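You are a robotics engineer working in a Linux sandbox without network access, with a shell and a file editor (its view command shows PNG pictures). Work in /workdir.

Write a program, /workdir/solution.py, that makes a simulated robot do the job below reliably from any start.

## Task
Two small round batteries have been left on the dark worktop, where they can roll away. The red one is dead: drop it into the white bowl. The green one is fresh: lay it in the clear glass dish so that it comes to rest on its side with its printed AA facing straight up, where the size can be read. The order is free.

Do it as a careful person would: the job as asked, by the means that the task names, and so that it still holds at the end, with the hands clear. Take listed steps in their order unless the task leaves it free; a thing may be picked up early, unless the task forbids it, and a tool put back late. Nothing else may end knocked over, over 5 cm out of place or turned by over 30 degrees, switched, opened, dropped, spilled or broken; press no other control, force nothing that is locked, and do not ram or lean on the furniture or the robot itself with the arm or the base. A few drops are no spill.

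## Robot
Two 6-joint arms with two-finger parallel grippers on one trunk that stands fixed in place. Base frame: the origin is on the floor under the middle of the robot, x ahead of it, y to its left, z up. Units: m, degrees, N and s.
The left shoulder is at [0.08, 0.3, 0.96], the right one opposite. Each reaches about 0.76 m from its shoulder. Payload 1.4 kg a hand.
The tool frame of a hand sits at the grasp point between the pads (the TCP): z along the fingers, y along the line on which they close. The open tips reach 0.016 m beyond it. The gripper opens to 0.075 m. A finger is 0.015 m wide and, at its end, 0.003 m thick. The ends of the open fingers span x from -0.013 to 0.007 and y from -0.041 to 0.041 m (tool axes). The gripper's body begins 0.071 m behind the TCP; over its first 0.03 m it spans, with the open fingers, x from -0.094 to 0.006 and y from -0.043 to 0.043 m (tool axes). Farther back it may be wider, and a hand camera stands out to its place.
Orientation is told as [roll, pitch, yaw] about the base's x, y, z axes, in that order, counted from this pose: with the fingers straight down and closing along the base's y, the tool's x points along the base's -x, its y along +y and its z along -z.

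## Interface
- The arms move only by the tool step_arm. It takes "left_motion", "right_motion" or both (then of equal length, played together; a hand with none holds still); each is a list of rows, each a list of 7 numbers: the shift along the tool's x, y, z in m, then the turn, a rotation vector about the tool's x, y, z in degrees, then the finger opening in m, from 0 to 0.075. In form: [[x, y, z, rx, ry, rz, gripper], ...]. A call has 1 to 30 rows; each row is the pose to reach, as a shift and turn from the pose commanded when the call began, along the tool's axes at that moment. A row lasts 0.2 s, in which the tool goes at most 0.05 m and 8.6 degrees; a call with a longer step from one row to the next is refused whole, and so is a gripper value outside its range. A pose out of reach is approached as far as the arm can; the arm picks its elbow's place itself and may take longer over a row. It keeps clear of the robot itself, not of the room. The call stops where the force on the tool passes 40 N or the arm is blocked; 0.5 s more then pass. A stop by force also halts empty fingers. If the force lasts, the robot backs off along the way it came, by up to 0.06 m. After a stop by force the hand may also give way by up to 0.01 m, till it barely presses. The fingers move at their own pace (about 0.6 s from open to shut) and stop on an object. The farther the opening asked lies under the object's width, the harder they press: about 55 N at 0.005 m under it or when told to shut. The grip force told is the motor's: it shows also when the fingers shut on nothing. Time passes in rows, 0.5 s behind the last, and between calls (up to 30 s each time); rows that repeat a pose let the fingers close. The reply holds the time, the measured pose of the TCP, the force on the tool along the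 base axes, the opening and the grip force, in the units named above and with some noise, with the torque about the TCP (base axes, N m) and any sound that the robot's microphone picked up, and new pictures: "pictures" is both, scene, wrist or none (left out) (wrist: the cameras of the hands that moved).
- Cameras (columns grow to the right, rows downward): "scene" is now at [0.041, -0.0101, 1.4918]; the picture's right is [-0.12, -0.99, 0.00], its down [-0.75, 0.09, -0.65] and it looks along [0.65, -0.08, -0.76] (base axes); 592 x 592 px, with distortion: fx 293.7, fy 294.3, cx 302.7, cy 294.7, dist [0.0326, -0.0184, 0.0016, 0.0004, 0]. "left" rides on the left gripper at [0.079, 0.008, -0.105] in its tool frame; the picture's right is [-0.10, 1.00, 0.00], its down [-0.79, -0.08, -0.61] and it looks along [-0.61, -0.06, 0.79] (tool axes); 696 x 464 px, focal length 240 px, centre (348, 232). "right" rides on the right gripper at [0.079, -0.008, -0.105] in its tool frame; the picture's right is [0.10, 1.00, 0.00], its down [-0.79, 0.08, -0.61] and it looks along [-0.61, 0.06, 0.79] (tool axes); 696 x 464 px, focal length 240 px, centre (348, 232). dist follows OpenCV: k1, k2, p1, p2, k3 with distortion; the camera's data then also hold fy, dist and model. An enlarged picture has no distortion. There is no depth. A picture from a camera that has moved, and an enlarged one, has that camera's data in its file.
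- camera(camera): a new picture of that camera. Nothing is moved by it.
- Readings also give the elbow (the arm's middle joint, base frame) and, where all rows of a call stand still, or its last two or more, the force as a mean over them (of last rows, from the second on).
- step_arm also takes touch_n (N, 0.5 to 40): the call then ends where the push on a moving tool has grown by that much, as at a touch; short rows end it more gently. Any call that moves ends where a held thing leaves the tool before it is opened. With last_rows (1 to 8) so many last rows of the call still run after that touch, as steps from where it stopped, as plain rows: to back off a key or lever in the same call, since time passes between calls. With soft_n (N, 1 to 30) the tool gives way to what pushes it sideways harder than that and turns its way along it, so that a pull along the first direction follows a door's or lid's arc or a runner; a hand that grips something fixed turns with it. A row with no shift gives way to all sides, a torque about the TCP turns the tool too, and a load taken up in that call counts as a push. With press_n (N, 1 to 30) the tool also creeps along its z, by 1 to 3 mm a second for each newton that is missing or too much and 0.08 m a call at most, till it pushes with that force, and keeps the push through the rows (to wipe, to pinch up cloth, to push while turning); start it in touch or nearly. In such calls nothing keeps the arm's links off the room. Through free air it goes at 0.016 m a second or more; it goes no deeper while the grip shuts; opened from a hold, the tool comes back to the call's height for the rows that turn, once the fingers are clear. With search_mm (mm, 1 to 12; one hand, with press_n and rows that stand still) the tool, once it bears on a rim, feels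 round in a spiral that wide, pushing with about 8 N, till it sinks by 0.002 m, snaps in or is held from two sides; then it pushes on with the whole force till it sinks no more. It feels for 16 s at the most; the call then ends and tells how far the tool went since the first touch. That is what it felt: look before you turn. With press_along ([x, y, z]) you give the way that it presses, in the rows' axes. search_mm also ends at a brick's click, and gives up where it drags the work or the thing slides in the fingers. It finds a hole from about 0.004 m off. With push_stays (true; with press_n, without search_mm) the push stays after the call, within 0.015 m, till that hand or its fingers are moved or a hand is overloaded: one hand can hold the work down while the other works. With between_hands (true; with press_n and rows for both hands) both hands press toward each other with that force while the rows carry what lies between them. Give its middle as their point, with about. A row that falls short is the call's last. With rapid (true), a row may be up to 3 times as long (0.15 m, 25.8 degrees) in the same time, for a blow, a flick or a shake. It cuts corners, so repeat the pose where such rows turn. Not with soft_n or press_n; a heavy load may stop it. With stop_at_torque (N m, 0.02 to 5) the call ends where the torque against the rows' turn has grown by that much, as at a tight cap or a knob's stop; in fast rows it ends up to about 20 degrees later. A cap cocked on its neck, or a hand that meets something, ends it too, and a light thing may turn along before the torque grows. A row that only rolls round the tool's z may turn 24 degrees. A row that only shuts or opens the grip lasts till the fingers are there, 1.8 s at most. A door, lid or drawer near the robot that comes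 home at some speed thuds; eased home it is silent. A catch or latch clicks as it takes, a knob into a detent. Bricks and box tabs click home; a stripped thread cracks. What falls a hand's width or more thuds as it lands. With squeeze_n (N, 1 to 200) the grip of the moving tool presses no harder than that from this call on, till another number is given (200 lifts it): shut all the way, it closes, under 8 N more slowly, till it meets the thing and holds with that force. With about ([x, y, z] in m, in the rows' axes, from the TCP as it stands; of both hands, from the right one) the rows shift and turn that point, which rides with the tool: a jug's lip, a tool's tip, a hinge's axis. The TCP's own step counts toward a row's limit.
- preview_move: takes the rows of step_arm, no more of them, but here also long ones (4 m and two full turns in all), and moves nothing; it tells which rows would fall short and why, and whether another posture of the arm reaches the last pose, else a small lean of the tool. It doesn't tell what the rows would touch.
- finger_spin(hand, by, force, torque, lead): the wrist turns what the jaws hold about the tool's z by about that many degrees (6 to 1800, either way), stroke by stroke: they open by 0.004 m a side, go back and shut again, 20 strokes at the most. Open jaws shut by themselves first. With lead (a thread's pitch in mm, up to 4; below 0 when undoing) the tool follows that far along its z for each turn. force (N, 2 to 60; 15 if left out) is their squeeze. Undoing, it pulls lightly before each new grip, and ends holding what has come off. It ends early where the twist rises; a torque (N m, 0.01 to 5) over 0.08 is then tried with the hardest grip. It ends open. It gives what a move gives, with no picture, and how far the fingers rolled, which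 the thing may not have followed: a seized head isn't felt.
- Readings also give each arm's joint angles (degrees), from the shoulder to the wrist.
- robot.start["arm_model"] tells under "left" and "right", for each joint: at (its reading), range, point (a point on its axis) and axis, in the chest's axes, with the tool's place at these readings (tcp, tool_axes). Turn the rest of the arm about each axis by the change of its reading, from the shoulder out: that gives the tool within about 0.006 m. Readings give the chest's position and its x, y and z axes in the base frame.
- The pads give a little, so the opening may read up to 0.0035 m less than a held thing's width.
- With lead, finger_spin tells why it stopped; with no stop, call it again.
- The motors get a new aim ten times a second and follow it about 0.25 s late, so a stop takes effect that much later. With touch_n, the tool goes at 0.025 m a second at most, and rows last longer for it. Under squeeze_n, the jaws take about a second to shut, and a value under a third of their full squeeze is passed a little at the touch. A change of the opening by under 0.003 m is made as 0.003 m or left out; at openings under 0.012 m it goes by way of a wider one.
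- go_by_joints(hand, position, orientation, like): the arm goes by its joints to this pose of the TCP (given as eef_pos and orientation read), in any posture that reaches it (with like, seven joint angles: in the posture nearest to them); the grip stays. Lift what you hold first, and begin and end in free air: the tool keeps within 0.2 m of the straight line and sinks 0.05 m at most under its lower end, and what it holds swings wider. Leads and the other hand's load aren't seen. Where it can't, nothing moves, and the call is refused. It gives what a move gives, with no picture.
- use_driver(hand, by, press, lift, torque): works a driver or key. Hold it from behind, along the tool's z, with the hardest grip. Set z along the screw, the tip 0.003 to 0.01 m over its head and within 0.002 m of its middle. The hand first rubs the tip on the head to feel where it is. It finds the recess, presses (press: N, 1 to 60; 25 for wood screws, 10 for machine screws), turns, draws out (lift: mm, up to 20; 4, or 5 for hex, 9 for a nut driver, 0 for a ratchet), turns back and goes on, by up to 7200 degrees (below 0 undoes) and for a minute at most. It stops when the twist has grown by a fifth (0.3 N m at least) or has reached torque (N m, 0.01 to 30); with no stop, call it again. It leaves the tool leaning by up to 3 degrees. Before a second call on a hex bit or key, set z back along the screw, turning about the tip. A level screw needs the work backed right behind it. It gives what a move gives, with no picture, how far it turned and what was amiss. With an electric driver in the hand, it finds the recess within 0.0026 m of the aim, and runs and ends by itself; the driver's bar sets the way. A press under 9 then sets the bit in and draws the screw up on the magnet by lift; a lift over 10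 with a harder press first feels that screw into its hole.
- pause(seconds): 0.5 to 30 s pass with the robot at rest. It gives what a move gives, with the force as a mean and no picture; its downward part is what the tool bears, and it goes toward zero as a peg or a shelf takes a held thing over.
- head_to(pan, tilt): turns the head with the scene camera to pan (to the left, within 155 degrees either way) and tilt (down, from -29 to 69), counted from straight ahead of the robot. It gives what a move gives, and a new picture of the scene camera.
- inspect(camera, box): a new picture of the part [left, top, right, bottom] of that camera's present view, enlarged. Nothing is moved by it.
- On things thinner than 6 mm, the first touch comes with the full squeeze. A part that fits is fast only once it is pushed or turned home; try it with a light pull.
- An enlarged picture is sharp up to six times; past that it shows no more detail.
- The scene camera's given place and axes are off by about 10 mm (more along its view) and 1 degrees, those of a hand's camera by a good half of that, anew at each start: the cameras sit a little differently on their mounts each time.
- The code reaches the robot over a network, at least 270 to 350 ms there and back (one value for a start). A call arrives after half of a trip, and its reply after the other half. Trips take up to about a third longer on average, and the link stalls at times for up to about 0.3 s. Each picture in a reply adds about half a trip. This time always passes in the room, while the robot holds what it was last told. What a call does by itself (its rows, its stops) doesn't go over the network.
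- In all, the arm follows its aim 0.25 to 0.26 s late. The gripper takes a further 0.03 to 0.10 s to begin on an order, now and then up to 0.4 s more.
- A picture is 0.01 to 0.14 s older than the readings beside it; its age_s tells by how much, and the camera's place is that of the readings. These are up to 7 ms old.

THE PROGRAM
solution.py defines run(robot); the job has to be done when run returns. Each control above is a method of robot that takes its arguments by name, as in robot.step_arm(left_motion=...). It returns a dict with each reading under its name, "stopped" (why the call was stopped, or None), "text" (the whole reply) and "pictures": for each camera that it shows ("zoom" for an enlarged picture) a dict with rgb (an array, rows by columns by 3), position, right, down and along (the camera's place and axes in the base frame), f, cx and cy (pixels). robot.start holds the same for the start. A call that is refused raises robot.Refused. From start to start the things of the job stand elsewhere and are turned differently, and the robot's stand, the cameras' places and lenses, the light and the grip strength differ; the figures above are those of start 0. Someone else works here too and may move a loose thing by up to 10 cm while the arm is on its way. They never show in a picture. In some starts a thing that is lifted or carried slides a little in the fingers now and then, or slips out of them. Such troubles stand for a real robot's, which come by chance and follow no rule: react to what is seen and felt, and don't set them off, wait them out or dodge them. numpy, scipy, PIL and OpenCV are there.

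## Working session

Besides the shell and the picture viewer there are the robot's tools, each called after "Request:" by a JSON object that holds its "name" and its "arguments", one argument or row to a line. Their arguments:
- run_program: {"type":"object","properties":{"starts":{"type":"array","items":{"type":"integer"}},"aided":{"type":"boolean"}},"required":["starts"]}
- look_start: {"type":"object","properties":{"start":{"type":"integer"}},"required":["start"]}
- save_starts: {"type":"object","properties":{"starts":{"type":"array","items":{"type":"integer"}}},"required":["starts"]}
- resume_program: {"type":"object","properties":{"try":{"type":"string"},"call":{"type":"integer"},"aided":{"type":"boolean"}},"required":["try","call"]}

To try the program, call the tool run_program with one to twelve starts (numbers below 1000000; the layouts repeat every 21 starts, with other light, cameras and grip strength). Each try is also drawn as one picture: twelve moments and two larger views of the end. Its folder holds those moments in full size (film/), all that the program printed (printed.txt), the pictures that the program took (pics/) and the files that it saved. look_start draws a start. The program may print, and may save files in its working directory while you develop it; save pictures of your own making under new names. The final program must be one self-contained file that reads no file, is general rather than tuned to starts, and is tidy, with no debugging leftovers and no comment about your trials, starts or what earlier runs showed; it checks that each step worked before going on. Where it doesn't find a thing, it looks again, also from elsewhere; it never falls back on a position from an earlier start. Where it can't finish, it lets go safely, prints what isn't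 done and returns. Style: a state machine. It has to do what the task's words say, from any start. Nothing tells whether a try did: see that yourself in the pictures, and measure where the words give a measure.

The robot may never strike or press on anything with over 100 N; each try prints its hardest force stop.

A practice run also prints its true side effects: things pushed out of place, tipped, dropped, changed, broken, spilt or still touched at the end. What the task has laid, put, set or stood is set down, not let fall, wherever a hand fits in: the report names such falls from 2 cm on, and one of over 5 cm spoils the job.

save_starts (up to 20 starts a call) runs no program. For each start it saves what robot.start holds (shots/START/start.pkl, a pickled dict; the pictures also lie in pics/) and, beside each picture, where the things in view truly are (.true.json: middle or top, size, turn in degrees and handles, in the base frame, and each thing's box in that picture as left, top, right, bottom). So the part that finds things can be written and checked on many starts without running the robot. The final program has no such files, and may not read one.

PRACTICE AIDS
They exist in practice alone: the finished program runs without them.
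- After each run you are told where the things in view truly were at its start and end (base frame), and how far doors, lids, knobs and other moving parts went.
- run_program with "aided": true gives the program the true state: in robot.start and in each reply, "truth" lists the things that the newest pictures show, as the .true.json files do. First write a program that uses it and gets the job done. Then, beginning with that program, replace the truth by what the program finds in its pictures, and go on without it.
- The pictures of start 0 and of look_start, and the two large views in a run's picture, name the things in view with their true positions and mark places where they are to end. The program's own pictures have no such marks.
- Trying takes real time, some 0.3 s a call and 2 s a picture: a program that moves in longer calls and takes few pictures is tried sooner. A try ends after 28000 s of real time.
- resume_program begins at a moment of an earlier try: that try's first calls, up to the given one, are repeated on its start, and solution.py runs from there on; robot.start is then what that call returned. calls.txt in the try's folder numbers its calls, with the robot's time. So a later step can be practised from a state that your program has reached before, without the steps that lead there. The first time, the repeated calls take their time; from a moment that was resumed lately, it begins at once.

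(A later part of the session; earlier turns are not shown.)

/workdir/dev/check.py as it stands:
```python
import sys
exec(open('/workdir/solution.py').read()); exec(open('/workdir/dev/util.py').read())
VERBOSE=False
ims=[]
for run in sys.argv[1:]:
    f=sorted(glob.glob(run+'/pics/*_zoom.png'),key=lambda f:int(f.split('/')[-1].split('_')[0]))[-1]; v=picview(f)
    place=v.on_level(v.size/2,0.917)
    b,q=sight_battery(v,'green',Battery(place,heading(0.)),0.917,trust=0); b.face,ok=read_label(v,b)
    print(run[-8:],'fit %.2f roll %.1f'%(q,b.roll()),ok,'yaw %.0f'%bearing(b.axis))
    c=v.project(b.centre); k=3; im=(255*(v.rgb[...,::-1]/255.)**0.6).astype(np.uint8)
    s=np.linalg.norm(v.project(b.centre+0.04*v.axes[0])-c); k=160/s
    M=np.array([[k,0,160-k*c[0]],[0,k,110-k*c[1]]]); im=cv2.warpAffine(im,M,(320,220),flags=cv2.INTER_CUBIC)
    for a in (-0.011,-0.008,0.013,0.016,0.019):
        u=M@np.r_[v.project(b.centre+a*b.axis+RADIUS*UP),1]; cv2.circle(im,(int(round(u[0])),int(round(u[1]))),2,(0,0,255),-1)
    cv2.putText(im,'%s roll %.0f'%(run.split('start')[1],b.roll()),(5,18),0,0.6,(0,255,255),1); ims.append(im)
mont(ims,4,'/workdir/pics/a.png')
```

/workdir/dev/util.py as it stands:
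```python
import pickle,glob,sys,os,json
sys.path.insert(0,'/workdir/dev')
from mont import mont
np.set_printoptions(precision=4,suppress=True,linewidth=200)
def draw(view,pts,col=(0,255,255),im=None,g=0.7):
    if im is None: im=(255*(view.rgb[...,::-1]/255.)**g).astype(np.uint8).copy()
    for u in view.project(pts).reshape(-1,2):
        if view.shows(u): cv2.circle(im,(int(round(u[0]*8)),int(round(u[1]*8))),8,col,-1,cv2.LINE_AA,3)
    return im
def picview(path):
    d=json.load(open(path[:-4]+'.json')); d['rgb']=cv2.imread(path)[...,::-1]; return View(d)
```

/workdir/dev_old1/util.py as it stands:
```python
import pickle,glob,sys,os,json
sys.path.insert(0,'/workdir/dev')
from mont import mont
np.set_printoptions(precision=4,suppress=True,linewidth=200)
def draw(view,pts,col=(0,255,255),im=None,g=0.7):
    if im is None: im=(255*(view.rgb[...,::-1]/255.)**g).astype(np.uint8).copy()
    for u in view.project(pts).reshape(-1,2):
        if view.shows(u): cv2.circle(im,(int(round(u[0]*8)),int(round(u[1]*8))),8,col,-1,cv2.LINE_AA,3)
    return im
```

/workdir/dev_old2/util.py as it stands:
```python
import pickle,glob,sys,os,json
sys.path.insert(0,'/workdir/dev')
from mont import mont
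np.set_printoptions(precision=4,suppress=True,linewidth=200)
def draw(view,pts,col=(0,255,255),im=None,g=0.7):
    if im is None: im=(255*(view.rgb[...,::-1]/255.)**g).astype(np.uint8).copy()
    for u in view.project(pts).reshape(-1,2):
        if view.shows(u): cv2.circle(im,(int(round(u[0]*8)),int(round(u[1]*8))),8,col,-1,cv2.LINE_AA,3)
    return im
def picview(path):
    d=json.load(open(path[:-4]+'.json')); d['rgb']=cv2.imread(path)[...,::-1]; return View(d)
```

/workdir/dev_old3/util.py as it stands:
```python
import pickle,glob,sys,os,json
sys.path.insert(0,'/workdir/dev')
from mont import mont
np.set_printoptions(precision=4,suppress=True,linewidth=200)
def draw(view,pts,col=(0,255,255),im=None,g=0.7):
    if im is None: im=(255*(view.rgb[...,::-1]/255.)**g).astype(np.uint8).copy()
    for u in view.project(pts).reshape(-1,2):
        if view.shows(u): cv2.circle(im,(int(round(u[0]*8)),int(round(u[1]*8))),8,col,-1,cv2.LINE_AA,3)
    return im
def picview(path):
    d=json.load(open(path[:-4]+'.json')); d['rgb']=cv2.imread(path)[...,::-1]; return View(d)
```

Request:
{"name": "run_program", "arguments": {
  "starts": [221,222,223,224,225,226,227,228,229,230,1003,1014]
}}

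```text
start 221: the program ran to its end; ended at 375 s after 156 calls; force stops 0; side effects: none; picture: runs/019_start221/film.png
truly, at the start (base frame, m): aa battery middle [0.521, 0.112, 0.912], turned 157.0 degrees; glass dish top [0.383, -0.165, 0.91], turned -161.0 degrees; aa battery middle [0.545, 0.17, 0.912], turned -49.0 degrees; bowl top [0.372, 0.228, 0.912], turned 150.0 degrees; white breakfast bowl middle [0.372, 0.228, 0.936], turned 150.0 degrees; red onion middle [0.447, -0.617, 0.963], turned -50.0 degrees; red onion middle [0.414, -0.662, 0.947], turned 155.0 degrees; red onion middle [0.413, -0.709, 0.986], turned -152.0 degrees; coffee tally sheet middle [0.51, -0.425, 0.905], its own corners [[0.371, -0.325, 0.905], [0.379, -0.535, 0.905], [0.649, -0.525, 0.905], [0.641, -0.315, 0.906]], 100% lying open; red onion middle [0.475, -0.658, 0.938], turned -7.0 degrees; yellow onion middle [0.514, -0.619, 0.946], turned -81.0 degrees; pen middle [0.528, -0.399, 0.909], turned -165.0 degrees; yellow onion middle [0.392, -0.74, 0.939], turned -176.0 degrees; red onion middle [0.476, -0.694, 0.985], turned 141.0 degrees; red onion middle [0.448, -0.709, 0.937], turned -118.0 degrees; glass dish middle [0.383, -0.165, 0.928], turned -161.0 degrees
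truly, at the end (base frame, m): aa battery middle [0.375, -0.148, 0.917], turned 31.0 degrees; glass dish top [0.383, -0.165, 0.91], turned -161.0 degrees; aa battery middle [0.367, 0.232, 0.919], turned -14.0 degrees; bowl top [0.372, 0.228, 0.912], turned 150.0 degrees; red onion middle [0.447, -0.617, 0.963], turned -50.0 degrees; red onion middle [0.414, -0.662, 0.947], turned 155.0 degrees; white breakfast bowl middle [0.372, 0.228, 0.936], turned 150.0 degrees; red onion middle [0.413, -0.709, 0.986], turned -152.0 degrees; coffee tally sheet middle [0.51, -0.425, 0.905], its own corners [[0.371, -0.325, 0.905], [0.379, -0.535, 0.905], [0.649, -0.525, 0.905], [0.641, -0.315, 0.906]], 100% lying open; red onion middle [0.475, -0.658, 0.938], turned -7.0 degrees; red onion middle [0.476, -0.694, 0.985], turned 141.0 degrees; yellow onion middle [0.514, -0.619, 0.946], turned -81.0 degrees; yellow onion middle [0.392, -0.74, 0.939], turned -176.0 degrees; pen middle [0.528, -0.399, 0.909], turned -165.0 degrees; red onion middle [0.448, -0.709, 0.937], turned -118.0 degrees; red onion middle [0.444, -0.755, 0.967], turned -17.0 degrees
truly, parts that move: pod chamber lid turns from 0 (shut) to 85 (open) degrees: -0 at the start, -0 to -0 on the way, -0 at the end; oven temperature dial turns from 0 (shut) to 260 (open) degrees: -0 at the start, -0 to -0 on the way, -0 at the end; large cup key slides from 0 (shut) to 3 (open) mm: -0 at the start, -0 to -0 on the way, -0 at the end; small cup key slides from 0 (shut) to 3 (open) mm: -0 at the start, -0 to -0 on the way, -0 at the end; cutlery drawer slides from 0 (shut) to 440 (open) mm: 0 at the start, 0 to 0 on the way, 0 at the end

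start 222: the program ran to its end; ended at 357 s after 161 calls; force stops 0; side effects: none; picture: runs/019_start222/film.png
truly, at the start (base frame, m): aa battery middle [0.469, 0.098, 0.912], turned 15.0 degrees; glass dish top [0.488, -0.306, 0.91], turned -58.0 degrees; aa battery middle [0.476, -0.018, 0.912], turned -145.0 degrees; bowl top [0.47, 0.221, 0.912], turned 28.0 degrees; white breakfast bowl middle [0.47, 0.221, 0.936], turned 28.0 degrees; coffee tally sheet middle [0.51, -0.475, 0.905], its own corners [[0.371, -0.375, 0.905], [0.379, -0.585, 0.905], [0.649, -0.575, 0.905], [0.641, -0.365, 0.906]], 100% lying open; red onion middle [0.447, -0.667, 0.963], turned -50.0 degrees; glass dish middle [0.488, -0.306, 0.928], turned -58.0 degrees; red onion middle [0.414, -0.712, 0.947], turned 155.0 degrees; pen middle [0.528, -0.449, 0.909], turned -165.0 degrees; red onion middle [0.413, -0.759, 0.986], turned -152.0 degrees; red onion middle [0.475, -0.708, 0.938], turned -7.0 degrees; yellow onion middle [0.514, -0.669, 0.946], turned -81.0 degrees; red onion middle [0.476, -0.744, 0.985], turned 141.0 degrees; yellow onion middle [0.392, -0.79, 0.939], turned -176.0 degrees; red onion middle [0.448, -0.759, 0.937], turned -118.0 degrees
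truly, at the end (base frame, m): aa battery middle [0.493, -0.307, 0.917], turned -92.0 degrees; glass dish top [0.488, -0.306, 0.91], turned -58.0 degrees; aa battery middle [0.474, 0.231, 0.919], turned -105.0 degrees; bowl top [0.47, 0.221, 0.912], turned 28.0 degrees; coffee tally sheet middle [0.51, -0.475, 0.905], its own corners [[0.371, -0.375, 0.905], [0.379, -0.585, 0.905], [0.649, -0.575, 0.905], [0.641, -0.365, 0.906]], 100% lying open; glass dish middle [0.488, -0.306, 0.928], turned -58.0 degrees; red onion middle [0.447, -0.667, 0.963], turned -50.0 degrees; pen middle [0.528, -0.449, 0.909], turned -165.0 degrees; red onion middle [0.414, -0.712, 0.947], turned 155.0 degrees; oven temperature dial middle [0.319, 0.63, 0.805], turned to -0.0 degrees (shut 0.0, open 260.0); yellow onion middle [0.514, -0.669, 0.946], turned -81.0 degrees; red onion middle [0.413, -0.759, 0.986], turned -152.0 degrees; red onion middle [0.476, -0.744, 0.985], turned 141.0 degrees; white breakfast bowl middle [0.47, 0.221, 0.936], turned 28.0 degrees; yellow onion middle [0.392, -0.79, 0.939], turned -176.0 degrees; red onion middle [0.54, -0.739, 0.986], turned -103.0 degrees
truly, parts that move: oven temperature dial turns from 0 (shut) to 260 (open) degrees: -0 at the start, -0 to -0 on the way, -0 at the end; pod chamber lid turns from 0 (shut) to 85 (open) degrees: -0 at the start, -0 to -0 on the way, -0 at the end; small cup key slides from 0 (shut) to 3 (open) mm: -0 at the start, -0 to -0 on the way, -0 at the end; cutlery drawer slides from 0 (shut) to 440 (open) mm: 0 at the start, 0 to 0 on the way, 0 at the end; large cup key slides from 0 (shut) to 3 (open) mm: -0 at the start, -0 to -0 on the way, -0 at the end

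start 223: the program ran to its end; ended at 540 s after 238 calls; force stops 1, the hardest at 40 N; side effects: none; picture: runs/019_start223/film.png
truly, at the start (base frame, m): aa battery middle [0.561, 0.032, 0.912], turned -107.0 degrees; glass dish top [0.381, -0.219, 0.91], turned 135.0 degrees; aa battery middle [0.514, -0.022, 0.912], turned -20.0 degrees; bowl top [0.435, 0.271, 0.912], turned -33.0 degrees; white breakfast bowl middle [0.435, 0.271, 0.936], turned -33.0 degrees; glass dish middle [0.381, -0.219, 0.928], turned 135.0 degrees; coffee tally sheet middle [0.51, -0.475, 0.905], its own corners [[0.371, -0.375, 0.905], [0.379, -0.585, 0.905], [0.649, -0.575, 0.905], [0.641, -0.365, 0.906]], 100% lying open; red onion middle [0.447, -0.667, 0.963], turned -50.0 degrees; pen middle [0.528, -0.449, 0.909], turned -165.0 degrees; red onion middle [0.414, -0.712, 0.947], turned 155.0 degrees; red onion middle [0.413, -0.759, 0.986], turned -152.0 degrees; yellow onion middle [0.514, -0.669, 0.946], turned -81.0 degrees; red onion middle [0.475, -0.708, 0.938], turned -7.0 degrees; red onion middle [0.476, -0.744, 0.985], turned 141.0 degrees; yellow onion middle [0.392, -0.79, 0.939], turned -176.0 degrees; red onion middle [0.448, -0.759, 0.937], turned -118.0 degrees
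truly, at the end (base frame, m): aa battery middle [0.381, -0.211, 0.917], turned -91.0 degrees; glass dish top [0.381, -0.219, 0.91], turned 135.0 degrees; aa battery middle [0.425, 0.28, 0.919], turned 0.0 degrees; bowl top [0.435, 0.271, 0.912], turned -33.0 degrees; glass dish middle [0.381, -0.219, 0.928], turned 135.0 degrees; coffee tally sheet middle [0.51, -0.475, 0.905], its own corners [[0.371, -0.375, 0.905], [0.379, -0.585, 0.905], [0.649, -0.575, 0.905], [0.641, -0.365, 0.906]], 100% lying open; white breakfast bowl middle [0.435, 0.271, 0.936], turned -33.0 degrees; red onion middle [0.447, -0.667, 0.963], turned -50.0 degrees; pen middle [0.528, -0.449, 0.909], turned -165.0 degrees; oven temperature dial middle [0.319, 0.63, 0.805], turned to -0.0 degrees (shut 0.0, open 260.0); red onion middle [0.414, -0.712, 0.947], turned 155.0 degrees; yellow onion middle [0.514, -0.669, 0.946], turned -81.0 degrees; red onion middle [0.476, -0.744, 0.985], turned 141.0 degrees; yellow onion middle [0.392, -0.79, 0.939], turned -176.0 degrees; red onion middle [0.54, -0.739, 0.986], turned -103.0 degrees; yellow onion middle [0.547, -0.712, 0.936], turned -88.0 degrees
truly, parts that move: oven temperature dial turns from 0 (shut) to 260 (open) degrees: -0 at the start, -0 to -0 on the way, -0 at the end; pod chamber lid turns from 0 (shut) to 85 (open) degrees: -0 at the start, -0 to -0 on the way, -0 at the end; small cup key slides from 0 (shut) to 3 (open) mm: -0 at the start, -0 to -0 on the way, -0 at the end; cutlery drawer slides from 0 (shut) to 440 (open) mm: 0 at the start, 0 to 0 on the way, 0 at the end

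start 224: the program ran to its end; ended at 574 s after 273 calls; force stops 0; side effects: none; picture: runs/019_start224/film.png
truly, at the start (base frame, m): aa battery middle [0.517, -0.068, 0.912], turned -45.0 degrees; glass dish top [0.602, -0.292, 0.91], turned -7.0 degrees; aa battery middle [0.588, -0.081, 0.912], turned 18.0 degrees; bowl top [0.572, 0.135, 0.912], turned -82.0 degrees; glass dish middle [0.602, -0.292, 0.928], turned -7.0 degrees; white breakfast bowl middle [0.572, 0.135, 0.936], turned -82.0 degrees; oven temperature dial middle [0.469, 0.53, 0.805], turned to -0.0 degrees (shut 0.0, open 260.0); pen middle [0.678, -0.549, 0.909], turned -165.0 degrees; coffee tally sheet middle [0.66, -0.575, 0.905], its own corners [[0.521, -0.475, 0.905], [0.529, -0.685, 0.905], [0.799, -0.675, 0.905], [0.791, -0.465, 0.906]], 100% lying open; mild coffee pod middle [0.767, -0.212, 0.922], turned 176.0 degrees; cutlery drawer middle [0.718, -0.115, 0.792], slid to 0.0 (shut 0.0, open 0.44); mild coffee pod middle [0.766, -0.157, 0.922], turned 178.0 degrees; drip grid middle [0.823, -0.375, 0.925], turned -90.0 degrees; long coffee pod middle [0.824, -0.212, 0.922], turned 178.0 degrees
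truly, at the end (base frame, m): aa battery middle [0.58, -0.282, 0.917], turned -89.0 degrees; glass dish top [0.602, -0.292, 0.91], turned -7.0 degrees; aa battery middle [0.573, 0.13, 0.919], turned 78.0 degrees; bowl top [0.572, 0.135, 0.912], turned -82.0 degrees; oven temperature dial middle [0.469, 0.53, 0.805], turned to -0.0 degrees (shut 0.0, open 260.0); glass dish middle [0.602, -0.292, 0.928], turned -7.0 degrees
truly, parts that move: oven temperature dial turns from 0 (shut) to 260 (open) degrees: -0 at the start, -0 to -0 on the way, -0 at the end; cutlery drawer slides from 0 (shut) to 440 (open) mm: 0 at the start, 0 to 0 on the way, 0 at the end; pod chamber lid turns from 0 (shut) to 85 (open) degrees: -0 at the start, -0 to -0 on the way, -0 at the end; pan drawer slides from 0 (shut) to 440 (open) mm: 0 at the start, 0 to 0 on the way, 0 at the end; small cup key slides from 0 (shut) to 3 (open) mm: -0 at the start, -0 to -0 on the way, -0 at the end; large cup key slides from 0 (shut) to 3 (open) mm: -0 at the start, -0 to -0 on the way, -0 at the end

start 225: the program ran to its end; ended at 339 s after 149 calls; force stops 0; side effects: none; picture: runs/019_start225/film.png
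truly, at the start (base frame, m): aa battery middle [0.563, -0.008, 0.912], turned -83.0 degrees; glass dish top [0.635, -0.268, 0.91], turned -22.0 degrees; aa battery middle [0.501, 0.075, 0.912], turned 142.0 degrees; bowl top [0.539, 0.29, 0.912], turned -139.0 degrees; white breakfast bowl middle [0.539, 0.29, 0.936], turned -139.0 degrees; glass dish middle [0.635, -0.268, 0.928], turned -22.0 degrees; coffee tally sheet middle [0.66, -0.475, 0.905], its own corners [[0.521, -0.375, 0.905], [0.529, -0.585, 0.905], [0.799, -0.575, 0.905], [0.791, -0.365, 0.906]], 100% lying open; pen middle [0.678, -0.449, 0.909], turned -165.0 degrees; oven temperature dial middle [0.469, 0.63, 0.805], turned to -0.0 degrees (shut 0.0, open 260.0); mild coffee pod middle [0.767, -0.112, 0.922], turned 176.0 degrees; red onion middle [0.597, -0.667, 0.963], turned -50.0 degrees; drip grid middle [0.823, -0.275, 0.925], turned -90.0 degrees; cutlery drawer middle [0.718, -0.015, 0.792], slid to 0.0 (shut 0.0, open 0.44); mild coffee pod middle [0.766, -0.057, 0.922], turned 178.0 degrees; red onion middle [0.564, -0.712, 0.947], turned 155.0 degrees
truly, at the end (base frame, m): aa battery middle [0.627, -0.265, 0.917], turned -90.0 degrees; glass dish top [0.635, -0.268, 0.91], turned -22.0 degrees; aa battery middle [0.539, 0.292, 0.919], turned 180.0 degrees; bowl top [0.539, 0.29, 0.912], turned -139.0 degrees; white breakfast bowl middle [0.539, 0.29, 0.936], turned -139.0 degrees; oven temperature dial middle [0.469, 0.63, 0.805], turned to -0.0 degrees (shut 0.0, open 260.0); red onion middle [0.597, -0.667, 0.963], turned -50.0 degrees; red onion middle [0.564, -0.712, 0.947], turned 155.0 degrees; coffee tally sheet middle [0.66, -0.475, 0.905], its own corners [[0.521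, -0.375, 0.905], [0.529, -0.585, 0.905], [0.799, -0.575, 0.905], [0.791, -0.365, 0.906]], 100% lying open; red onion middle [0.563, -0.759, 0.986], turned -152.0 degrees; glass dish middle [0.635, -0.268, 0.928], turned -22.0 degrees; pen middle [0.678, -0.449, 0.909], turned -165.0 degrees
truly, parts that move: oven temperature dial turns from 0 (shut) to 260 (open) degrees: -0 at the start, -0 to -0 on the way, -0 at the end; cutlery drawer slides from 0 (shut) to 440 (open) mm: 0 at the start, 0 to 0 on the way, 0 at the end; pod chamber lid turns from 0 (shut) to 85 (open) degrees: -0 at the start, -0 to -0 on the way, -0 at the end; pan drawer slides from 0 (shut) to 440 (open) mm: 0 at the start, 0 to 0 on the way, 0 at the end; small cup key slides from 0 (shut) to 3 (open) mm: -0 at the start, -0 to -0 on the way, -0 at the end

start 226: the program ran to its end; ended at 304 s after 133 calls; force stops 0; side effects: none; picture: runs/019_start226/film.png
truly, at the start (base frame, m): aa battery middle [0.472, 0.042, 0.912], turned 75.0 degrees; glass dish top [0.435, -0.188, 0.91], turned 122.0 degrees; aa battery middle [0.539, 0.082, 0.912], turned -51.0 degrees; bowl top [0.545, 0.287, 0.912], turned -41.0 degrees; glass dish middle [0.435, -0.188, 0.928], turned 122.0 degrees; white breakfast bowl middle [0.545, 0.287, 0.936], turned -41.0 degrees; coffee tally sheet middle [0.56, -0.425, 0.905], its own corners [[0.421, -0.325, 0.905], [0.429, -0.535, 0.905], [0.699, -0.525, 0.905], [0.691, -0.315, 0.906]], 100% lying open; pen middle [0.578, -0.399, 0.909], turned -165.0 degrees; red onion middle [0.497, -0.617, 0.963], turned -50.0 degrees; red onion middle [0.464, -0.662, 0.947], turned 155.0 degrees; red onion middle [0.525, -0.658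, 0.938], turned -7.0 degrees; yellow onion middle [0.564, -0.619, 0.946], turned -81.0 degrees; snack bar middle [0.445, -0.62, 0.629], turned -88.0 degrees; red onion middle [0.463, -0.709, 0.986], turned -152.0 degrees; oven temperature dial middle [0.369, 0.68, 0.805], turned to -0.0 degrees (shut 0.0, open 260.0); red onion middle [0.498, -0.709, 0.937], turned -118.0 degrees
truly, at the end (base frame, m): aa battery middle [0.425, -0.19, 0.917], turned -94.0 degrees; glass dish top [0.435, -0.188, 0.91], turned 122.0 degrees; aa battery middle [0.539, 0.284, 0.919], turned -3.0 degrees; bowl top [0.545, 0.287, 0.912], turned -41.0 degrees; red onion middle [0.497, -0.617, 0.963], turned -50.0 degrees; red onion middle [0.464, -0.662, 0.947], turned 155.0 degrees; red onion middle [0.463, -0.709, 0.986], turned -152.0 degrees; coffee tally sheet middle [0.56, -0.425, 0.905], its own corners [[0.421, -0.325, 0.905], [0.429, -0.535, 0.905], [0.699, -0.525, 0.905], [0.691, -0.315, 0.906]], 100% lying open; white breakfast bowl middle [0.545, 0.287, 0.936], turned -41.0 degrees; glass dish middle [0.435, -0.188, 0.928], turned 122.0 degrees; red onion middle [0.525, -0.658, 0.938], turned -7.0 degrees; red onion middle [0.526, -0.694, 0.985], turned 141.0 degrees; yellow onion middle [0.442, -0.74, 0.939], turned -176.0 degrees; yellow onion middle [0.564, -0.619, 0.946], turned -81.0 degrees; pen middle [0.578, -0.399, 0.909], turned -165.0 degrees; red onion middle [0.498, -0.709, 0.937], turned -118.0 degrees
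truly, parts that move: oven temperature dial turns from 0 (shut) to 260 (open) degrees: -0 at the start, -0 to -0 on the way, -0 at the end; pod chamber lid turns from 0 (shut) to 85 (open) degrees: -0 at the start, -0 to -0 on the way, -0 at the end; small cup key slides from 0 (shut) to 3 (open) mm: -0 at the start, -0 to -0 on the way, -0 at the end; cutlery drawer slides from 0 (shut) to 440 (open) mm: 0 at the start, 0 to 0 on the way, 0 at the end

start 227: the program ran to its end; ended at 443 s after 189 calls; force stops 0; side effects: none; picture: runs/019_start227/film.png
truly, at the start (base frame, m): aa battery middle [0.439, 0.028, 0.912], turned 15.0 degrees; glass dish top [0.545, -0.272, 0.91], turned 78.0 degrees; aa battery middle [0.484, -0.034, 0.912], turned -164.0 degrees; bowl top [0.503, 0.21, 0.912], turned -10.0 degrees; white breakfast bowl middle [0.503, 0.21, 0.936], turned -10.0 degrees; glass dish middle [0.545, -0.272, 0.928], turned 78.0 degrees; coffee tally sheet middle [0.56, -0.475, 0.905], its own corners [[0.421, -0.375, 0.905], [0.429, -0.585, 0.905], [0.699, -0.575, 0.905], [0.691, -0.365, 0.906]], 100% lying open; pen middle [0.578, -0.449, 0.909], turned -165.0 degrees; oven temperature dial middle [0.369, 0.63, 0.805], turned to -0.0 degrees (shut 0.0, open 260.0); mild coffee pod middle [0.667, -0.112, 0.922], turned 176.0 degrees; red onion middle [0.497, -0.667, 0.963], turned -50.0 degrees; drip grid middle [0.723, -0.275, 0.925], turned -90.0 degrees; cutlery drawer middle [0.618, -0.015, 0.792], slid to 0.0 (shut 0.0, open 0.44); mild coffee pod middle [0.666, -0.057, 0.922], turned 178.0 degrees; yellow onion middle [0.564, -0.669, 0.946], turned -81.0 degrees
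truly, at the end (base frame, m): aa battery middle [0.542, -0.26, 0.917], turned -91.0 degrees; glass dish top [0.545, -0.272, 0.91], turned 78.0 degrees; aa battery middle [0.516, 0.23, 0.919], turned 149.0 degrees; bowl top [0.503, 0.21, 0.912], turned -10.0 degrees; coffee tally sheet middle [0.56, -0.475, 0.905], its own corners [[0.421, -0.375, 0.905], [0.429, -0.585, 0.905], [0.699, -0.575, 0.905], [0.691, -0.365, 0.906]], 100% lying open; red onion middle [0.497, -0.667, 0.963], turned -50.0 degrees; oven temperature dial middle [0.369, 0.63, 0.805], turned to -0.0 degrees (shut 0.0, open 260.0); glass dish middle [0.545, -0.272, 0.928], turned 78.0 degrees; pen middle [0.578, -0.449, 0.909], turned -165.0 degrees; red onion middle [0.464, -0.712, 0.947], turned 155.0 degrees; white breakfast bowl middle [0.503, 0.21, 0.936], turned -10.0 degrees; yellow onion middle [0.564, -0.669, 0.946], turned -81.0 degrees; red onion middle [0.525, -0.708, 0.938], turned -7.0 degrees; red onion middle [0.526, -0.744, 0.985], turned 141.0 degrees; yellow onion middle [0.442, -0.79, 0.939], turned -176.0 degrees
truly, parts that move: oven temperature dial turns from 0 (shut) to 260 (open) degrees: -0 at the start, -0 to -0 on the way, -0 at the end; cutlery drawer slides from 0 (shut) to 440 (open) mm: 0 at the start, 0 to 0 on the way, 0 at the end; pod chamber lid turns from 0 (shut) to 85 (open) degrees: -0 at the start, -0 to -0 on the way, -0 at the end; small cup key slides from 0 (shut) to 3 (open) mm: -0 at the start, -0 to -0 on the way, -0 at the end; pan drawer slides from 0 (shut) to 440 (open) mm: 0 at the start, 0 to 0 on the way, 0 at the end; large cup key slides from 0 (shut) to 3 (open) mm: -0 at the start, -0 to -0 on the way, -0 at the end

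start 228: the program ran to its end; ended at 373 s after 159 calls; force stops 0; side effects: none; picture: runs/019_start228/film.png
truly, at the start (base frame, m): aa battery middle [0.48, -0.027, 0.912], turned 83.0 degrees; glass dish top [0.549, -0.277, 0.91], turned -21.0 degrees; aa battery middle [0.519, 0.071, 0.912], turned -131.0 degrees; bowl top [0.539, 0.203, 0.912], turned 159.0 degrees; glass dish middle [0.549, -0.277, 0.928], turned -21.0 degrees; white breakfast bowl middle [0.539, 0.203, 0.936], turned 159.0 degrees; coffee tally sheet middle [0.56, -0.475, 0.905], its own corners [[0.421, -0.375, 0.905], [0.429, -0.585, 0.905], [0.699, -0.575, 0.905], [0.691, -0.365, 0.906]], 100% lying open; pen middle [0.578, -0.449, 0.909], turned -165.0 degrees; oven temperature dial middle [0.369, 0.63, 0.805], turned to -0.0 degrees (shut 0.0, open 260.0); mild coffee pod middle [0.667, -0.112, 0.922], turned 176.0 degrees; red onion middle [0.497, -0.667, 0.963], turned -50.0 degrees; drip grid middle [0.723, -0.275, 0.925], turned -90.0 degrees; cutlery drawer middle [0.618, -0.015, 0.792], slid to 0.0 (shut 0.0, open 0.44); mild coffee pod middle [0.666, -0.057, 0.922], turned 178.0 degrees; red onion middle [0.464, -0.712, 0.947], turned 155.0 degrees
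truly, at the end (base frame, m): aa battery middle [0.546, -0.262, 0.917], turned 92.0 degrees; glass dish top [0.549, -0.277, 0.91], turned -21.0 degrees; aa battery middle [0.529, 0.199, 0.919], turned 163.0 degrees; bowl top [0.539, 0.203, 0.912], turned 159.0 degrees; red onion middle [0.497, -0.667, 0.963], turned -50.0 degrees; coffee tally sheet middle [0.56, -0.475, 0.905], its own corners [[0.421, -0.375, 0.905], [0.429, -0.585, 0.905], [0.699, -0.575, 0.905], [0.691, -0.365, 0.906]], 100% lying open; red onion middle [0.464, -0.712, 0.947], turned 155.0 degrees; oven temperature dial middle [0.369, 0.63, 0.805], turned to -0.0 degrees (shut 0.0, open 260.0); pen middle [0.578, -0.449, 0.909], turned -165.0 degrees; glass dish middle [0.549, -0.277, 0.928], turned -21.0 degrees; red onion middle [0.463, -0.759, 0.986], turned -152.0 degrees; red onion middle [0.525, -0.708, 0.938], turned -7.0 degrees; yellow onion middle [0.564, -0.669, 0.946], turned -81.0 degrees; red onion middle [0.526, -0.744, 0.985], turned 141.0 degrees; yellow onion middle [0.442, -0.79, 0.939], turned -176.0 degrees; white breakfast bowl middle [0.539, 0.203, 0.936], turned 159.0 degrees
truly, parts that move: oven temperature dial turns from 0 (shut) to 260 (open) degrees: -0 at the start, -0 to -0 on the way, -0 at the end; cutlery drawer slides from 0 (shut) to 440 (open) mm: 0 at the start, 0 to 0 on the way, 0 at the end; pod chamber lid turns from 0 (shut) to 85 (open) degrees: -0 at the start, -0 to -0 on the way, -0 at the end; small cup key slides from 0 (shut) to 3 (open) mm: -0 at the start, -0 to -0 on the way, -0 at the end; pan drawer slides from 0 (shut) to 440 (open) mm: 0 at the start, 0 to 0 on the way, 0 at the end; large cup key slides from 0 (shut) to 3 (open) mm: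 -0 at the start, -0 to -0 on the way, -0 at the end

start 229: the program ran to its end; ended at 371 s after 154 calls; force stops 0; side effects: none; picture: runs/019_start229/film.png
truly, at the start (base frame, m): aa battery middle [0.429, 0.061, 0.912], turned 172.0 degrees; glass dish top [0.467, -0.208, 0.91], turned 120.0 degrees; aa battery middle [0.567, 0.18, 0.912], turned 101.0 degrees; bowl top [0.48, 0.318, 0.912], turned 108.0 degrees; white breakfast bowl middle [0.48, 0.318, 0.936], turned 108.0 degrees; glass dish middle [0.467, -0.208, 0.928], turned 120.0 degrees; coffee tally sheet middle [0.56, -0.425, 0.905], its own corners [[0.421, -0.325, 0.905], [0.429, -0.535, 0.905], [0.699, -0.525, 0.905], [0.691, -0.315, 0.906]], 100% lying open; pen middle [0.578, -0.399, 0.909], turned -165.0 degrees; red onion middle [0.497, -0.617, 0.963], turned -50.0 degrees; yellow onion middle [0.564, -0.619, 0.946], turned -81.0 degrees; red onion middle [0.525, -0.658, 0.938], turned -7.0 degrees; snack bar middle [0.445, -0.62, 0.629], turned -88.0 degrees; red onion middle [0.463, -0.709, 0.986], turned -152.0 degrees; oven temperature dial middle [0.369, 0.68, 0.805], turned to -0.0 degrees (shut 0.0, open 260.0); red onion middle [0.498, -0.709, 0.937], turned -118.0 degrees; snack bar middle [0.445, -0.619, 0.609], turned -90.0 degrees
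truly, at the end (base frame, m): aa battery middle [0.45, -0.185, 0.917], turned -75.0 degrees; glass dish top [0.466, -0.206, 0.91], turned 120.0 degrees; aa battery middle [0.485, 0.323, 0.919], turned 92.0 degrees; bowl top [0.48, 0.318, 0.912], turned 108.0 degrees; white breakfast bowl middle [0.48, 0.318, 0.936], turned 108.0 degrees; red onion middle [0.497, -0.617, 0.963], turned -50.0 degrees; red onion middle [0.464, -0.662, 0.947], turned 155.0 degrees; glass dish middle [0.466, -0.206, 0.928], turned 120.0 degrees; coffee tally sheet middle [0.56, -0.425, 0.905], its own corners [[0.421, -0.325, 0.905], [0.429, -0.535, 0.905], [0.699, -0.525, 0.905], [0.691, -0.315, 0.906]], 100% lying open; red onion middle [0.463, -0.709, 0.986], turned -152.0 degrees; pen middle [0.578, -0.399, 0.909], turned -165.0 degrees; oven temperature dial middle [0.369, 0.68, 0.805], turned to -0.0 degrees (shut 0.0, open 260.0); red onion middle [0.525, -0.658, 0.938], turned -7.0 degrees; yellow onion middle [0.564, -0.619, 0.946], turned -81.0 degrees; red onion middle [0.526, -0.694, 0.985], turned 141.0 degrees; yellow onion middle [0.442, -0.74, 0.939], turned -176.0 degrees
truly, parts that move: oven temperature dial turns from 0 (shut) to 260 (open) degrees: -0 at the start, -0 to -0 on the way, -0 at the end; pod chamber lid turns from 0 (shut) to 85 (open) degrees: -0 at the start, -0 to -0 on the way, -0 at the end; cutlery drawer slides from 0 (shut) to 440 (open) mm: 0 at the start, 0 to 0 on the way, 0 at the end; pan drawer slides from 0 (shut) to 440 (open) mm: 0 at the start, 0 to 0 on the way, 0 at the end

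start 230: the program ran to its end; ended at 307 s after 138 calls; force stops 0; side effects: none; picture: runs/019_start230/film.png
truly, at the start (base frame, m): aa battery middle [0.583, -0.062, 0.912], turned -151.0 degrees; glass dish top [0.439, -0.204, 0.91], turned 113.0 degrees; aa battery middle [0.515, -0.019, 0.912], turned -45.0 degrees; bowl top [0.537, 0.242, 0.912], turned -25.0 degrees; glass dish middle [0.439, -0.204, 0.928], turned 113.0 degrees; white breakfast bowl middle [0.537, 0.242, 0.936], turned -25.0 degrees; oven temperature dial middle [0.369, 0.58, 0.805], turned to -0.0 degrees (shut 0.0, open 260.0); coffee tally sheet middle [0.56, -0.525, 0.905], its own corners [[0.421, -0.425, 0.905], [0.429, -0.635, 0.905], [0.699, -0.625, 0.905], [0.691, -0.415, 0.906]], 100% lying open; pen middle [0.578, -0.499, 0.909], turned -165.0 degrees; red onion middle [0.497, -0.717, 0.963], turned -50.0 degrees; red onion middle [0.464, -0.762, 0.947], turned 155.0 degrees; mild coffee pod middle [0.667, -0.162, 0.922], turned 176.0 degrees; drip grid middle [0.723, -0.325, 0.925], turned -90.0 degrees; yellow onion middle [0.564, -0.719, 0.946], turned -81.0 degrees
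truly, at the end (base frame, m): aa battery middle [0.425, -0.182, 0.917], turned -151.0 degrees; glass dish top [0.439, -0.204, 0.91], turned 113.0 degrees; aa battery middle [0.542, 0.231, 0.919], turned -18.0 degrees; bowl top [0.537, 0.242, 0.912], turned -25.0 degrees; glass dish middle [0.439, -0.204, 0.928], turned 113.0 degrees; oven temperature dial middle [0.369, 0.58, 0.805], turned to -0.0 degrees (shut 0.0, open 260.0); coffee tally sheet middle [0.56, -0.525, 0.905], its own corners [[0.421, -0.425, 0.905], [0.429, -0.635, 0.905], [0.699, -0.625, 0.905], [0.691, -0.415, 0.906]], 100% lying open; pen middle [0.578, -0.499, 0.909], turned -165.0 degrees; red onion middle [0.497, -0.717, 0.963], turned -50.0 degrees; white breakfast bowl middle [0.537, 0.242, 0.936], turned -25.0 degrees; red onion middle [0.464, -0.762, 0.947], turned 155.0 degrees; yellow onion middle [0.564, -0.719, 0.946], turned -81.0 degrees; red onion middle [0.525, -0.758, 0.938], turned -7.0 degrees; red onion middle [0.526, -0.794, 0.985], turned 141.0 degrees
truly, parts that move: oven temperature dial turns from 0 (shut) to 260 (open) degrees: -0 at the start, -0 to -0 on the way, -0 at the end; pod chamber lid turns from 0 (shut) to 85 (open) degrees: -0 at the start, -0 to -0 on the way, -0 at the end; cutlery drawer slides from 0 (shut) to 440 (open) mm: 0 at the start, 0 to 0 on the way, 0 at the end; small cup key slides from 0 (shut) to 3 (open) mm: -0 at the start, -0 to -0 on the way, -0 at the end; large cup key slides from 0 (shut) to 3 (open) mm: -0 at the start, -0 to -0 on the way, -0 at the end; pan drawer slides from 0 (shut) to 440 (open) mm: 0 at the start, 0 to 0 on the way, 0 at the end

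start 1003: the program ran to its end; ended at 315 s after 136 calls; force stops 0; side effects: none; picture: runs/019_start1003/film.png
truly, at the start (base frame, m): aa battery middle [0.472, 0.042, 0.912], turned 75.0 degrees; glass dish top [0.435, -0.188, 0.91], turned 122.0 degrees; aa battery middle [0.539, 0.082, 0.912], turned -51.0 degrees; bowl top [0.545, 0.287, 0.912], turned -41.0 degrees; glass dish middle [0.435, -0.188, 0.928], turned 122.0 degrees; white breakfast bowl middle [0.545, 0.287, 0.936], turned -41.0 degrees; coffee tally sheet middle [0.56, -0.425, 0.905], its own corners [[0.421, -0.325, 0.905], [0.429, -0.535, 0.905], [0.699, -0.525, 0.905], [0.691, -0.315, 0.906]], 100% lying open; pen middle [0.578, -0.399, 0.909], turned -165.0 degrees; red onion middle [0.497, -0.617, 0.963], turned -50.0 degrees; red onion middle [0.464, -0.662, 0.947], turned 155.0 degrees; yellow onion middle [0.564, -0.619, 0.946], turned -81.0 degrees; red onion middle [0.525, -0.658, 0.938], turned -7.0 degrees; snack bar middle [0.445, -0.62, 0.629], turned -88.0 degrees; red onion middle [0.463, -0.709, 0.986], turned -152.0 degrees; red onion middle [0.498, -0.709, 0.937], turned -118.0 degrees; yellow onion middle [0.442, -0.74, 0.939], turned -176.0 degrees
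truly, at the end (base frame, m): aa battery middle [0.411, -0.187, 0.917], turned -94.0 degrees; glass dish top [0.435, -0.188, 0.91], turned 122.0 degrees; aa battery middle [0.54, 0.279, 0.919], turned -1.0 degrees; bowl top [0.545, 0.287, 0.912], turned -40.0 degrees; red onion middle [0.497, -0.617, 0.963], turned -50.0 degrees; red onion middle [0.464, -0.662, 0.947], turned 155.0 degrees; red onion middle [0.463, -0.709, 0.986], turned -152.0 degrees; coffee tally sheet middle [0.56, -0.425, 0.905], its own corners [[0.421, -0.325, 0.905], [0.429, -0.535, 0.905], [0.699, -0.525, 0.905], [0.691, -0.315, 0.906]], 100% lying open; glass dish middle [0.435, -0.188, 0.928], turned 122.0 degrees; red onion middle [0.525, -0.658, 0.938], turned -7.0 degrees; red onion middle [0.526, -0.694, 0.985], turned 141.0 degrees; white breakfast bowl middle [0.545, 0.287, 0.936], turned -40.0 degrees; yellow onion middle [0.564, -0.619, 0.946], turned -81.0 degrees; pen middle [0.578, -0.399, 0.909], turned -165.0 degrees; yellow onion middle [0.442, -0.74, 0.939], turned -176.0 degrees; red onion middle [0.498, -0.709, 0.937], turned -118.0 degrees
truly, parts that move: pod chamber lid turns from 0 (shut) to 85 (open) degrees: -0 at the start, -0 to -0 on the way, -0 at the end; large cup key slides from 0 (shut) to 3 (open) mm: -0 at the start, -0 to -0 on the way, -0 at the end; small cup key slides from 0 (shut) to 3 (open) mm: -0 at the start, -0 to -0 on the way, -0 at the end; cutlery drawer slides from 0 (shut) to 440 (open) mm: 0 at the start, 0 to 0 on the way, 0 at the end; oven temperature dial turns from 0 (shut) to 260 (open) degrees: -0 at the start, -0 to -0 on the way, -0 at the end

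start 1014: the program ran to its end; ended at 293 s after 132 calls; force stops 0; side effects: none; picture: runs/019_start1014/film.png
truly, at the start (base frame, m): aa battery middle [0.474, -0.017, 0.912], turned 111.0 degrees; glass dish top [0.425, -0.242, 0.91], turned -66.0 degrees; aa battery middle [0.576, 0.039, 0.912], turned -120.0 degrees; bowl top [0.468, 0.178, 0.912], turned -60.0 degrees; white breakfast bowl middle [0.468, 0.178, 0.936], turned -60.0 degrees; red onion middle [0.447, -0.667, 0.963], turned -50.0 degrees; coffee tally sheet middle [0.51, -0.475, 0.905], its own corners [[0.371, -0.375, 0.905], [0.379, -0.585, 0.905], [0.649, -0.575, 0.905], [0.641, -0.365, 0.906]], 100% lying open; glass dish middle [0.425, -0.242, 0.928], turned -66.0 degrees; red onion middle [0.414, -0.712, 0.947], turned 155.0 degrees; pen middle [0.528, -0.449, 0.909], turned -165.0 degrees; red onion middle [0.413, -0.759, 0.986], turned -152.0 degrees; red onion middle [0.475, -0.708, 0.938], turned -7.0 degrees; yellow onion middle [0.514, -0.669, 0.946], turned -81.0 degrees; red onion middle [0.476, -0.744, 0.985], turned 141.0 degrees; yellow onion middle [0.392, -0.79, 0.939], turned -176.0 degrees; red onion middle [0.448, -0.759, 0.937], turned -118.0 degrees
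truly, at the end (base frame, m): aa battery middle [0.429, -0.243, 0.917], turned 91.0 degrees; glass dish top [0.425, -0.242, 0.91], turned -66.0 degrees; aa battery middle [0.465, 0.178, 0.919], turned -135.0 degrees; bowl top [0.468, 0.178, 0.912], turned -60.0 degrees; red onion middle [0.447, -0.667, 0.963], turned -50.0 degrees; coffee tally sheet middle [0.51, -0.475, 0.905], its own corners [[0.371, -0.375, 0.905], [0.379, -0.585, 0.905], [0.649, -0.575, 0.905], [0.641, -0.365, 0.906]], 100% lying open; glass dish middle [0.425, -0.242, 0.928], turned -66.0 degrees; pen middle [0.528, -0.449, 0.909], turned -165.0 degrees; red onion middle [0.414, -0.712, 0.947], turned 155.0 degrees; red onion middle [0.413, -0.759, 0.986], turned -152.0 degrees; oven temperature dial middle [0.319, 0.63, 0.805], turned to -0.0 degrees (shut 0.0, open 260.0); yellow onion middle [0.514, -0.669, 0.946], turned -81.0 degrees; red onion middle [0.475, -0.708, 0.938], turned -7.0 degrees; red onion middle [0.476, -0.744, 0.985], turned 141.0 degrees; white breakfast bowl middle [0.468, 0.178, 0.936], turned -60.0 degrees; red onion middle [0.448, -0.759, 0.937], turned -118.0 degrees
truly, parts that move: oven temperature dial turns from 0 (shut) to 260 (open) degrees: -0 at the start, -0 to -0 on the way, -0 at the end; pod chamber lid turns from 0 (shut) to 85 (open) degrees: -0 at the start, -0 to -0 on the way, -0 at the end; small cup key slides from 0 (shut) to 3 (open) mm: -0 at the start, -0 to -0 on the way, -0 at the end; cutlery drawer slides from 0 (shut) to 440 (open) mm: 0 at the start, 0 to 0 on the way, 0 at the end
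```

```bash
cd /workdir; cp solution.py /tmp/final_v2.py; cat runs/019_*/printed.txt; python3 dev/check.py runs/019_* | tr '\n' ';'; echo; for r in runs/019_*; do grep -H -v -E "s (step_arm|inspect|camera|head_to)$" $r/calls.txt | cut -c1-220; done | head -40
```

```text
tart1003 fit 0.88 roll 5.6 True yaw -94;tart1014 fit 0.93 roll 5.9 True yaw 91;start221 fit 0.89 roll 4.8 True yaw 31;start222 fit 0.86 roll 4.3 True yaw -92;start223 fit 0.96 roll 6.0 True yaw -91;start224 fit 0.82 roll 9.6 True yaw -88;start225 fit 0.68 roll 4.4 True yaw -90;start226 fit 0.95 roll 4.6 True yaw -93;start227 fit 0.93 roll 7.3 True yaw -90;start228 fit 0.89 roll 2.5 True yaw 91;start229 fit 0.89 roll 5.6 True yaw -76;start230 fit 0.98 roll 6.6 True yaw -153;
runs/019_start221/calls.txt:87 219.3 s go_by_joints
runs/019_start223/calls.txt:50 133.4 s go_by_joints
runs/019_start223/calls.txt:66 174.5 s go_by_joints
```

View /workdir/pics/a.png

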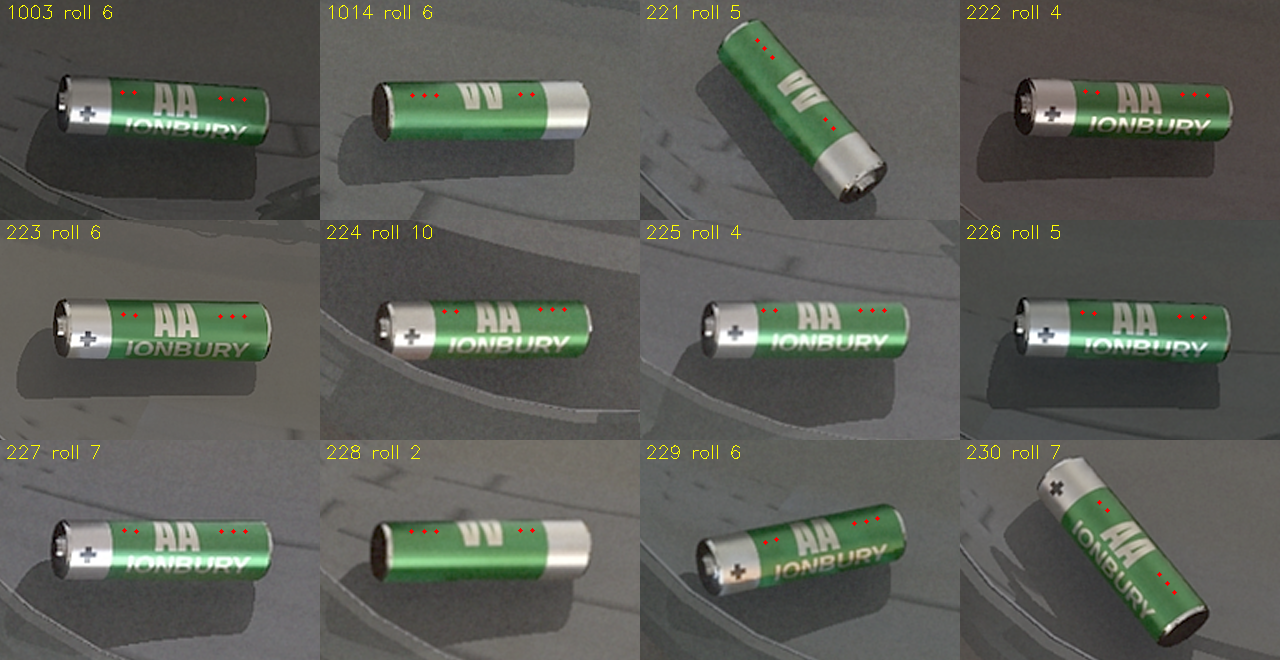

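```bash
cd /workdir; sed -n '28,72p' runs/019_start223/calls.txt | awk '{printf "%s %s %s|",$1,$2,$4}'; echo; ls runs/019_start223/pics/*.png | sed 's/.*\///' | sort -n | sed -n '1,45p' | tr '\n' ' '; echo; sed -n '66,92p' runs/019_start221/calls.txt | awk '{printf "%s %s %s|",$1,$2,$4}'; ls runs/019_start221/pics/*.png | sed 's/.*\///' | sort -n | sed -n '25,55p' | tr '\n' ' '
```

```text
28 95.4 step_arm|29 96.9 step_arm|30 97.3 inspect|31 99.9 step_arm|32 101.6 step_arm|33 103.7 step_arm|34 104.1 inspect|35 106.3 step_arm|36 108.2 step_arm|37 110.4 step_arm|38 110.8 inspect|39 113.1 step_arm|40 114.6 step_arm|41 116.4 step_arm|42 116.7 inspect|43 118.7 step_arm|44 121.8 step_arm|45 123.4 step_arm|46 124.9 step_arm|47 127.8 step_arm|48 128.1 camera|49 132.3 step_arm|50 133.4 go_by_joints|51 139.7 step_arm|52 141.1 head_to|53 142.7 inspect|54 143.7 inspect|55 155.5 step_arm|56 155.9 camera|57 157.4 inspect|58 161.3 step_arm|59 163.0 step_arm|60 163.4 inspect|61 165.7 step_arm|62 167.8 step_arm|63 168.2 inspect|64 169.9 step_arm|65 173.4 step_arm|66 174.5 go_by_joints|67 181.0 step_arm|68 182.4 head_to|69 184.0 inspect|70 185.0 inspect|71 196.5 step_arm|72 196.9 camera|
000_left.png 000_right.png 000_scene.png 004_zoom.png 010_zoom.png 013_scene.png 014_zoom.png 016_zoom.png 020_scene.png 021_zoom.png 026_scene.png 027_zoom.png 028_zoom.png 032_scene.png 033_zoom.png 036_zoom.png 040_zoom.png 045_zoom.png 050_zoom.png 055_zoom.png 062_scene.png 067_scene.png 068_zoom.png 069_zoom.png 072_scene.png 073_zoom.png 076_zoom.png 080_zoom.png 086_scene.png 087_zoom.png 088_zoom.png 091_scene.png 092_zoom.png 094_zoom.png 096_zoom.png 101_zoom.png 105_zoom.png 110_zoom.png 117_scene.png 119_scene.png 124_scene.png 125_zoom.png 126_zoom.png 130_scene.png 131_zoom.png 
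66 169.8 step_arm|67 172.1 step_arm|68 172.5 camera|69 173.9 inspect|70 179.1 step_arm|71 181.0 step_arm|72 183.1 step_arm|73 183.4 inspect|74 187.3 step_arm|75 187.7 inspect|76 191.4 step_arm|77 192.7 step_arm|78 193.1 inspect|79 200.2 step_arm|80 203.3 step_arm|81 205.0 step_arm|82 206.7 step_arm|83 207.0 inspect|84 213.7 step_arm|85 214.1 camera|86 218.2 step_arm|87 219.3 go_by_joints|88 226.2 step_arm|89 227.3 step_arm|90 228.7 head_to|91 230.2 inspect|92 230.9 inspect|060_zoom.png 065_zoom.png 072_scene.png 074_scene.png 080_scene.png 081_zoom.png 082_zoom.png 086_scene.png 087_zoom.png 092_zoom.png 094_zoom.png 097_zoom.png 104_zoom.png 106_scene.png 112_scene.png 113_zoom.png 114_zoom.png 118_scene.png 119_zoom.png 121_zoom.png 129_scene.png 130_zoom.png 131_zoom.png 133_scene.png 134_zoom.png 136_zoom.png 138_zoom.png 143_zoom.png 147_zoom.png 149_zoom.png 155_zoom.png 
```

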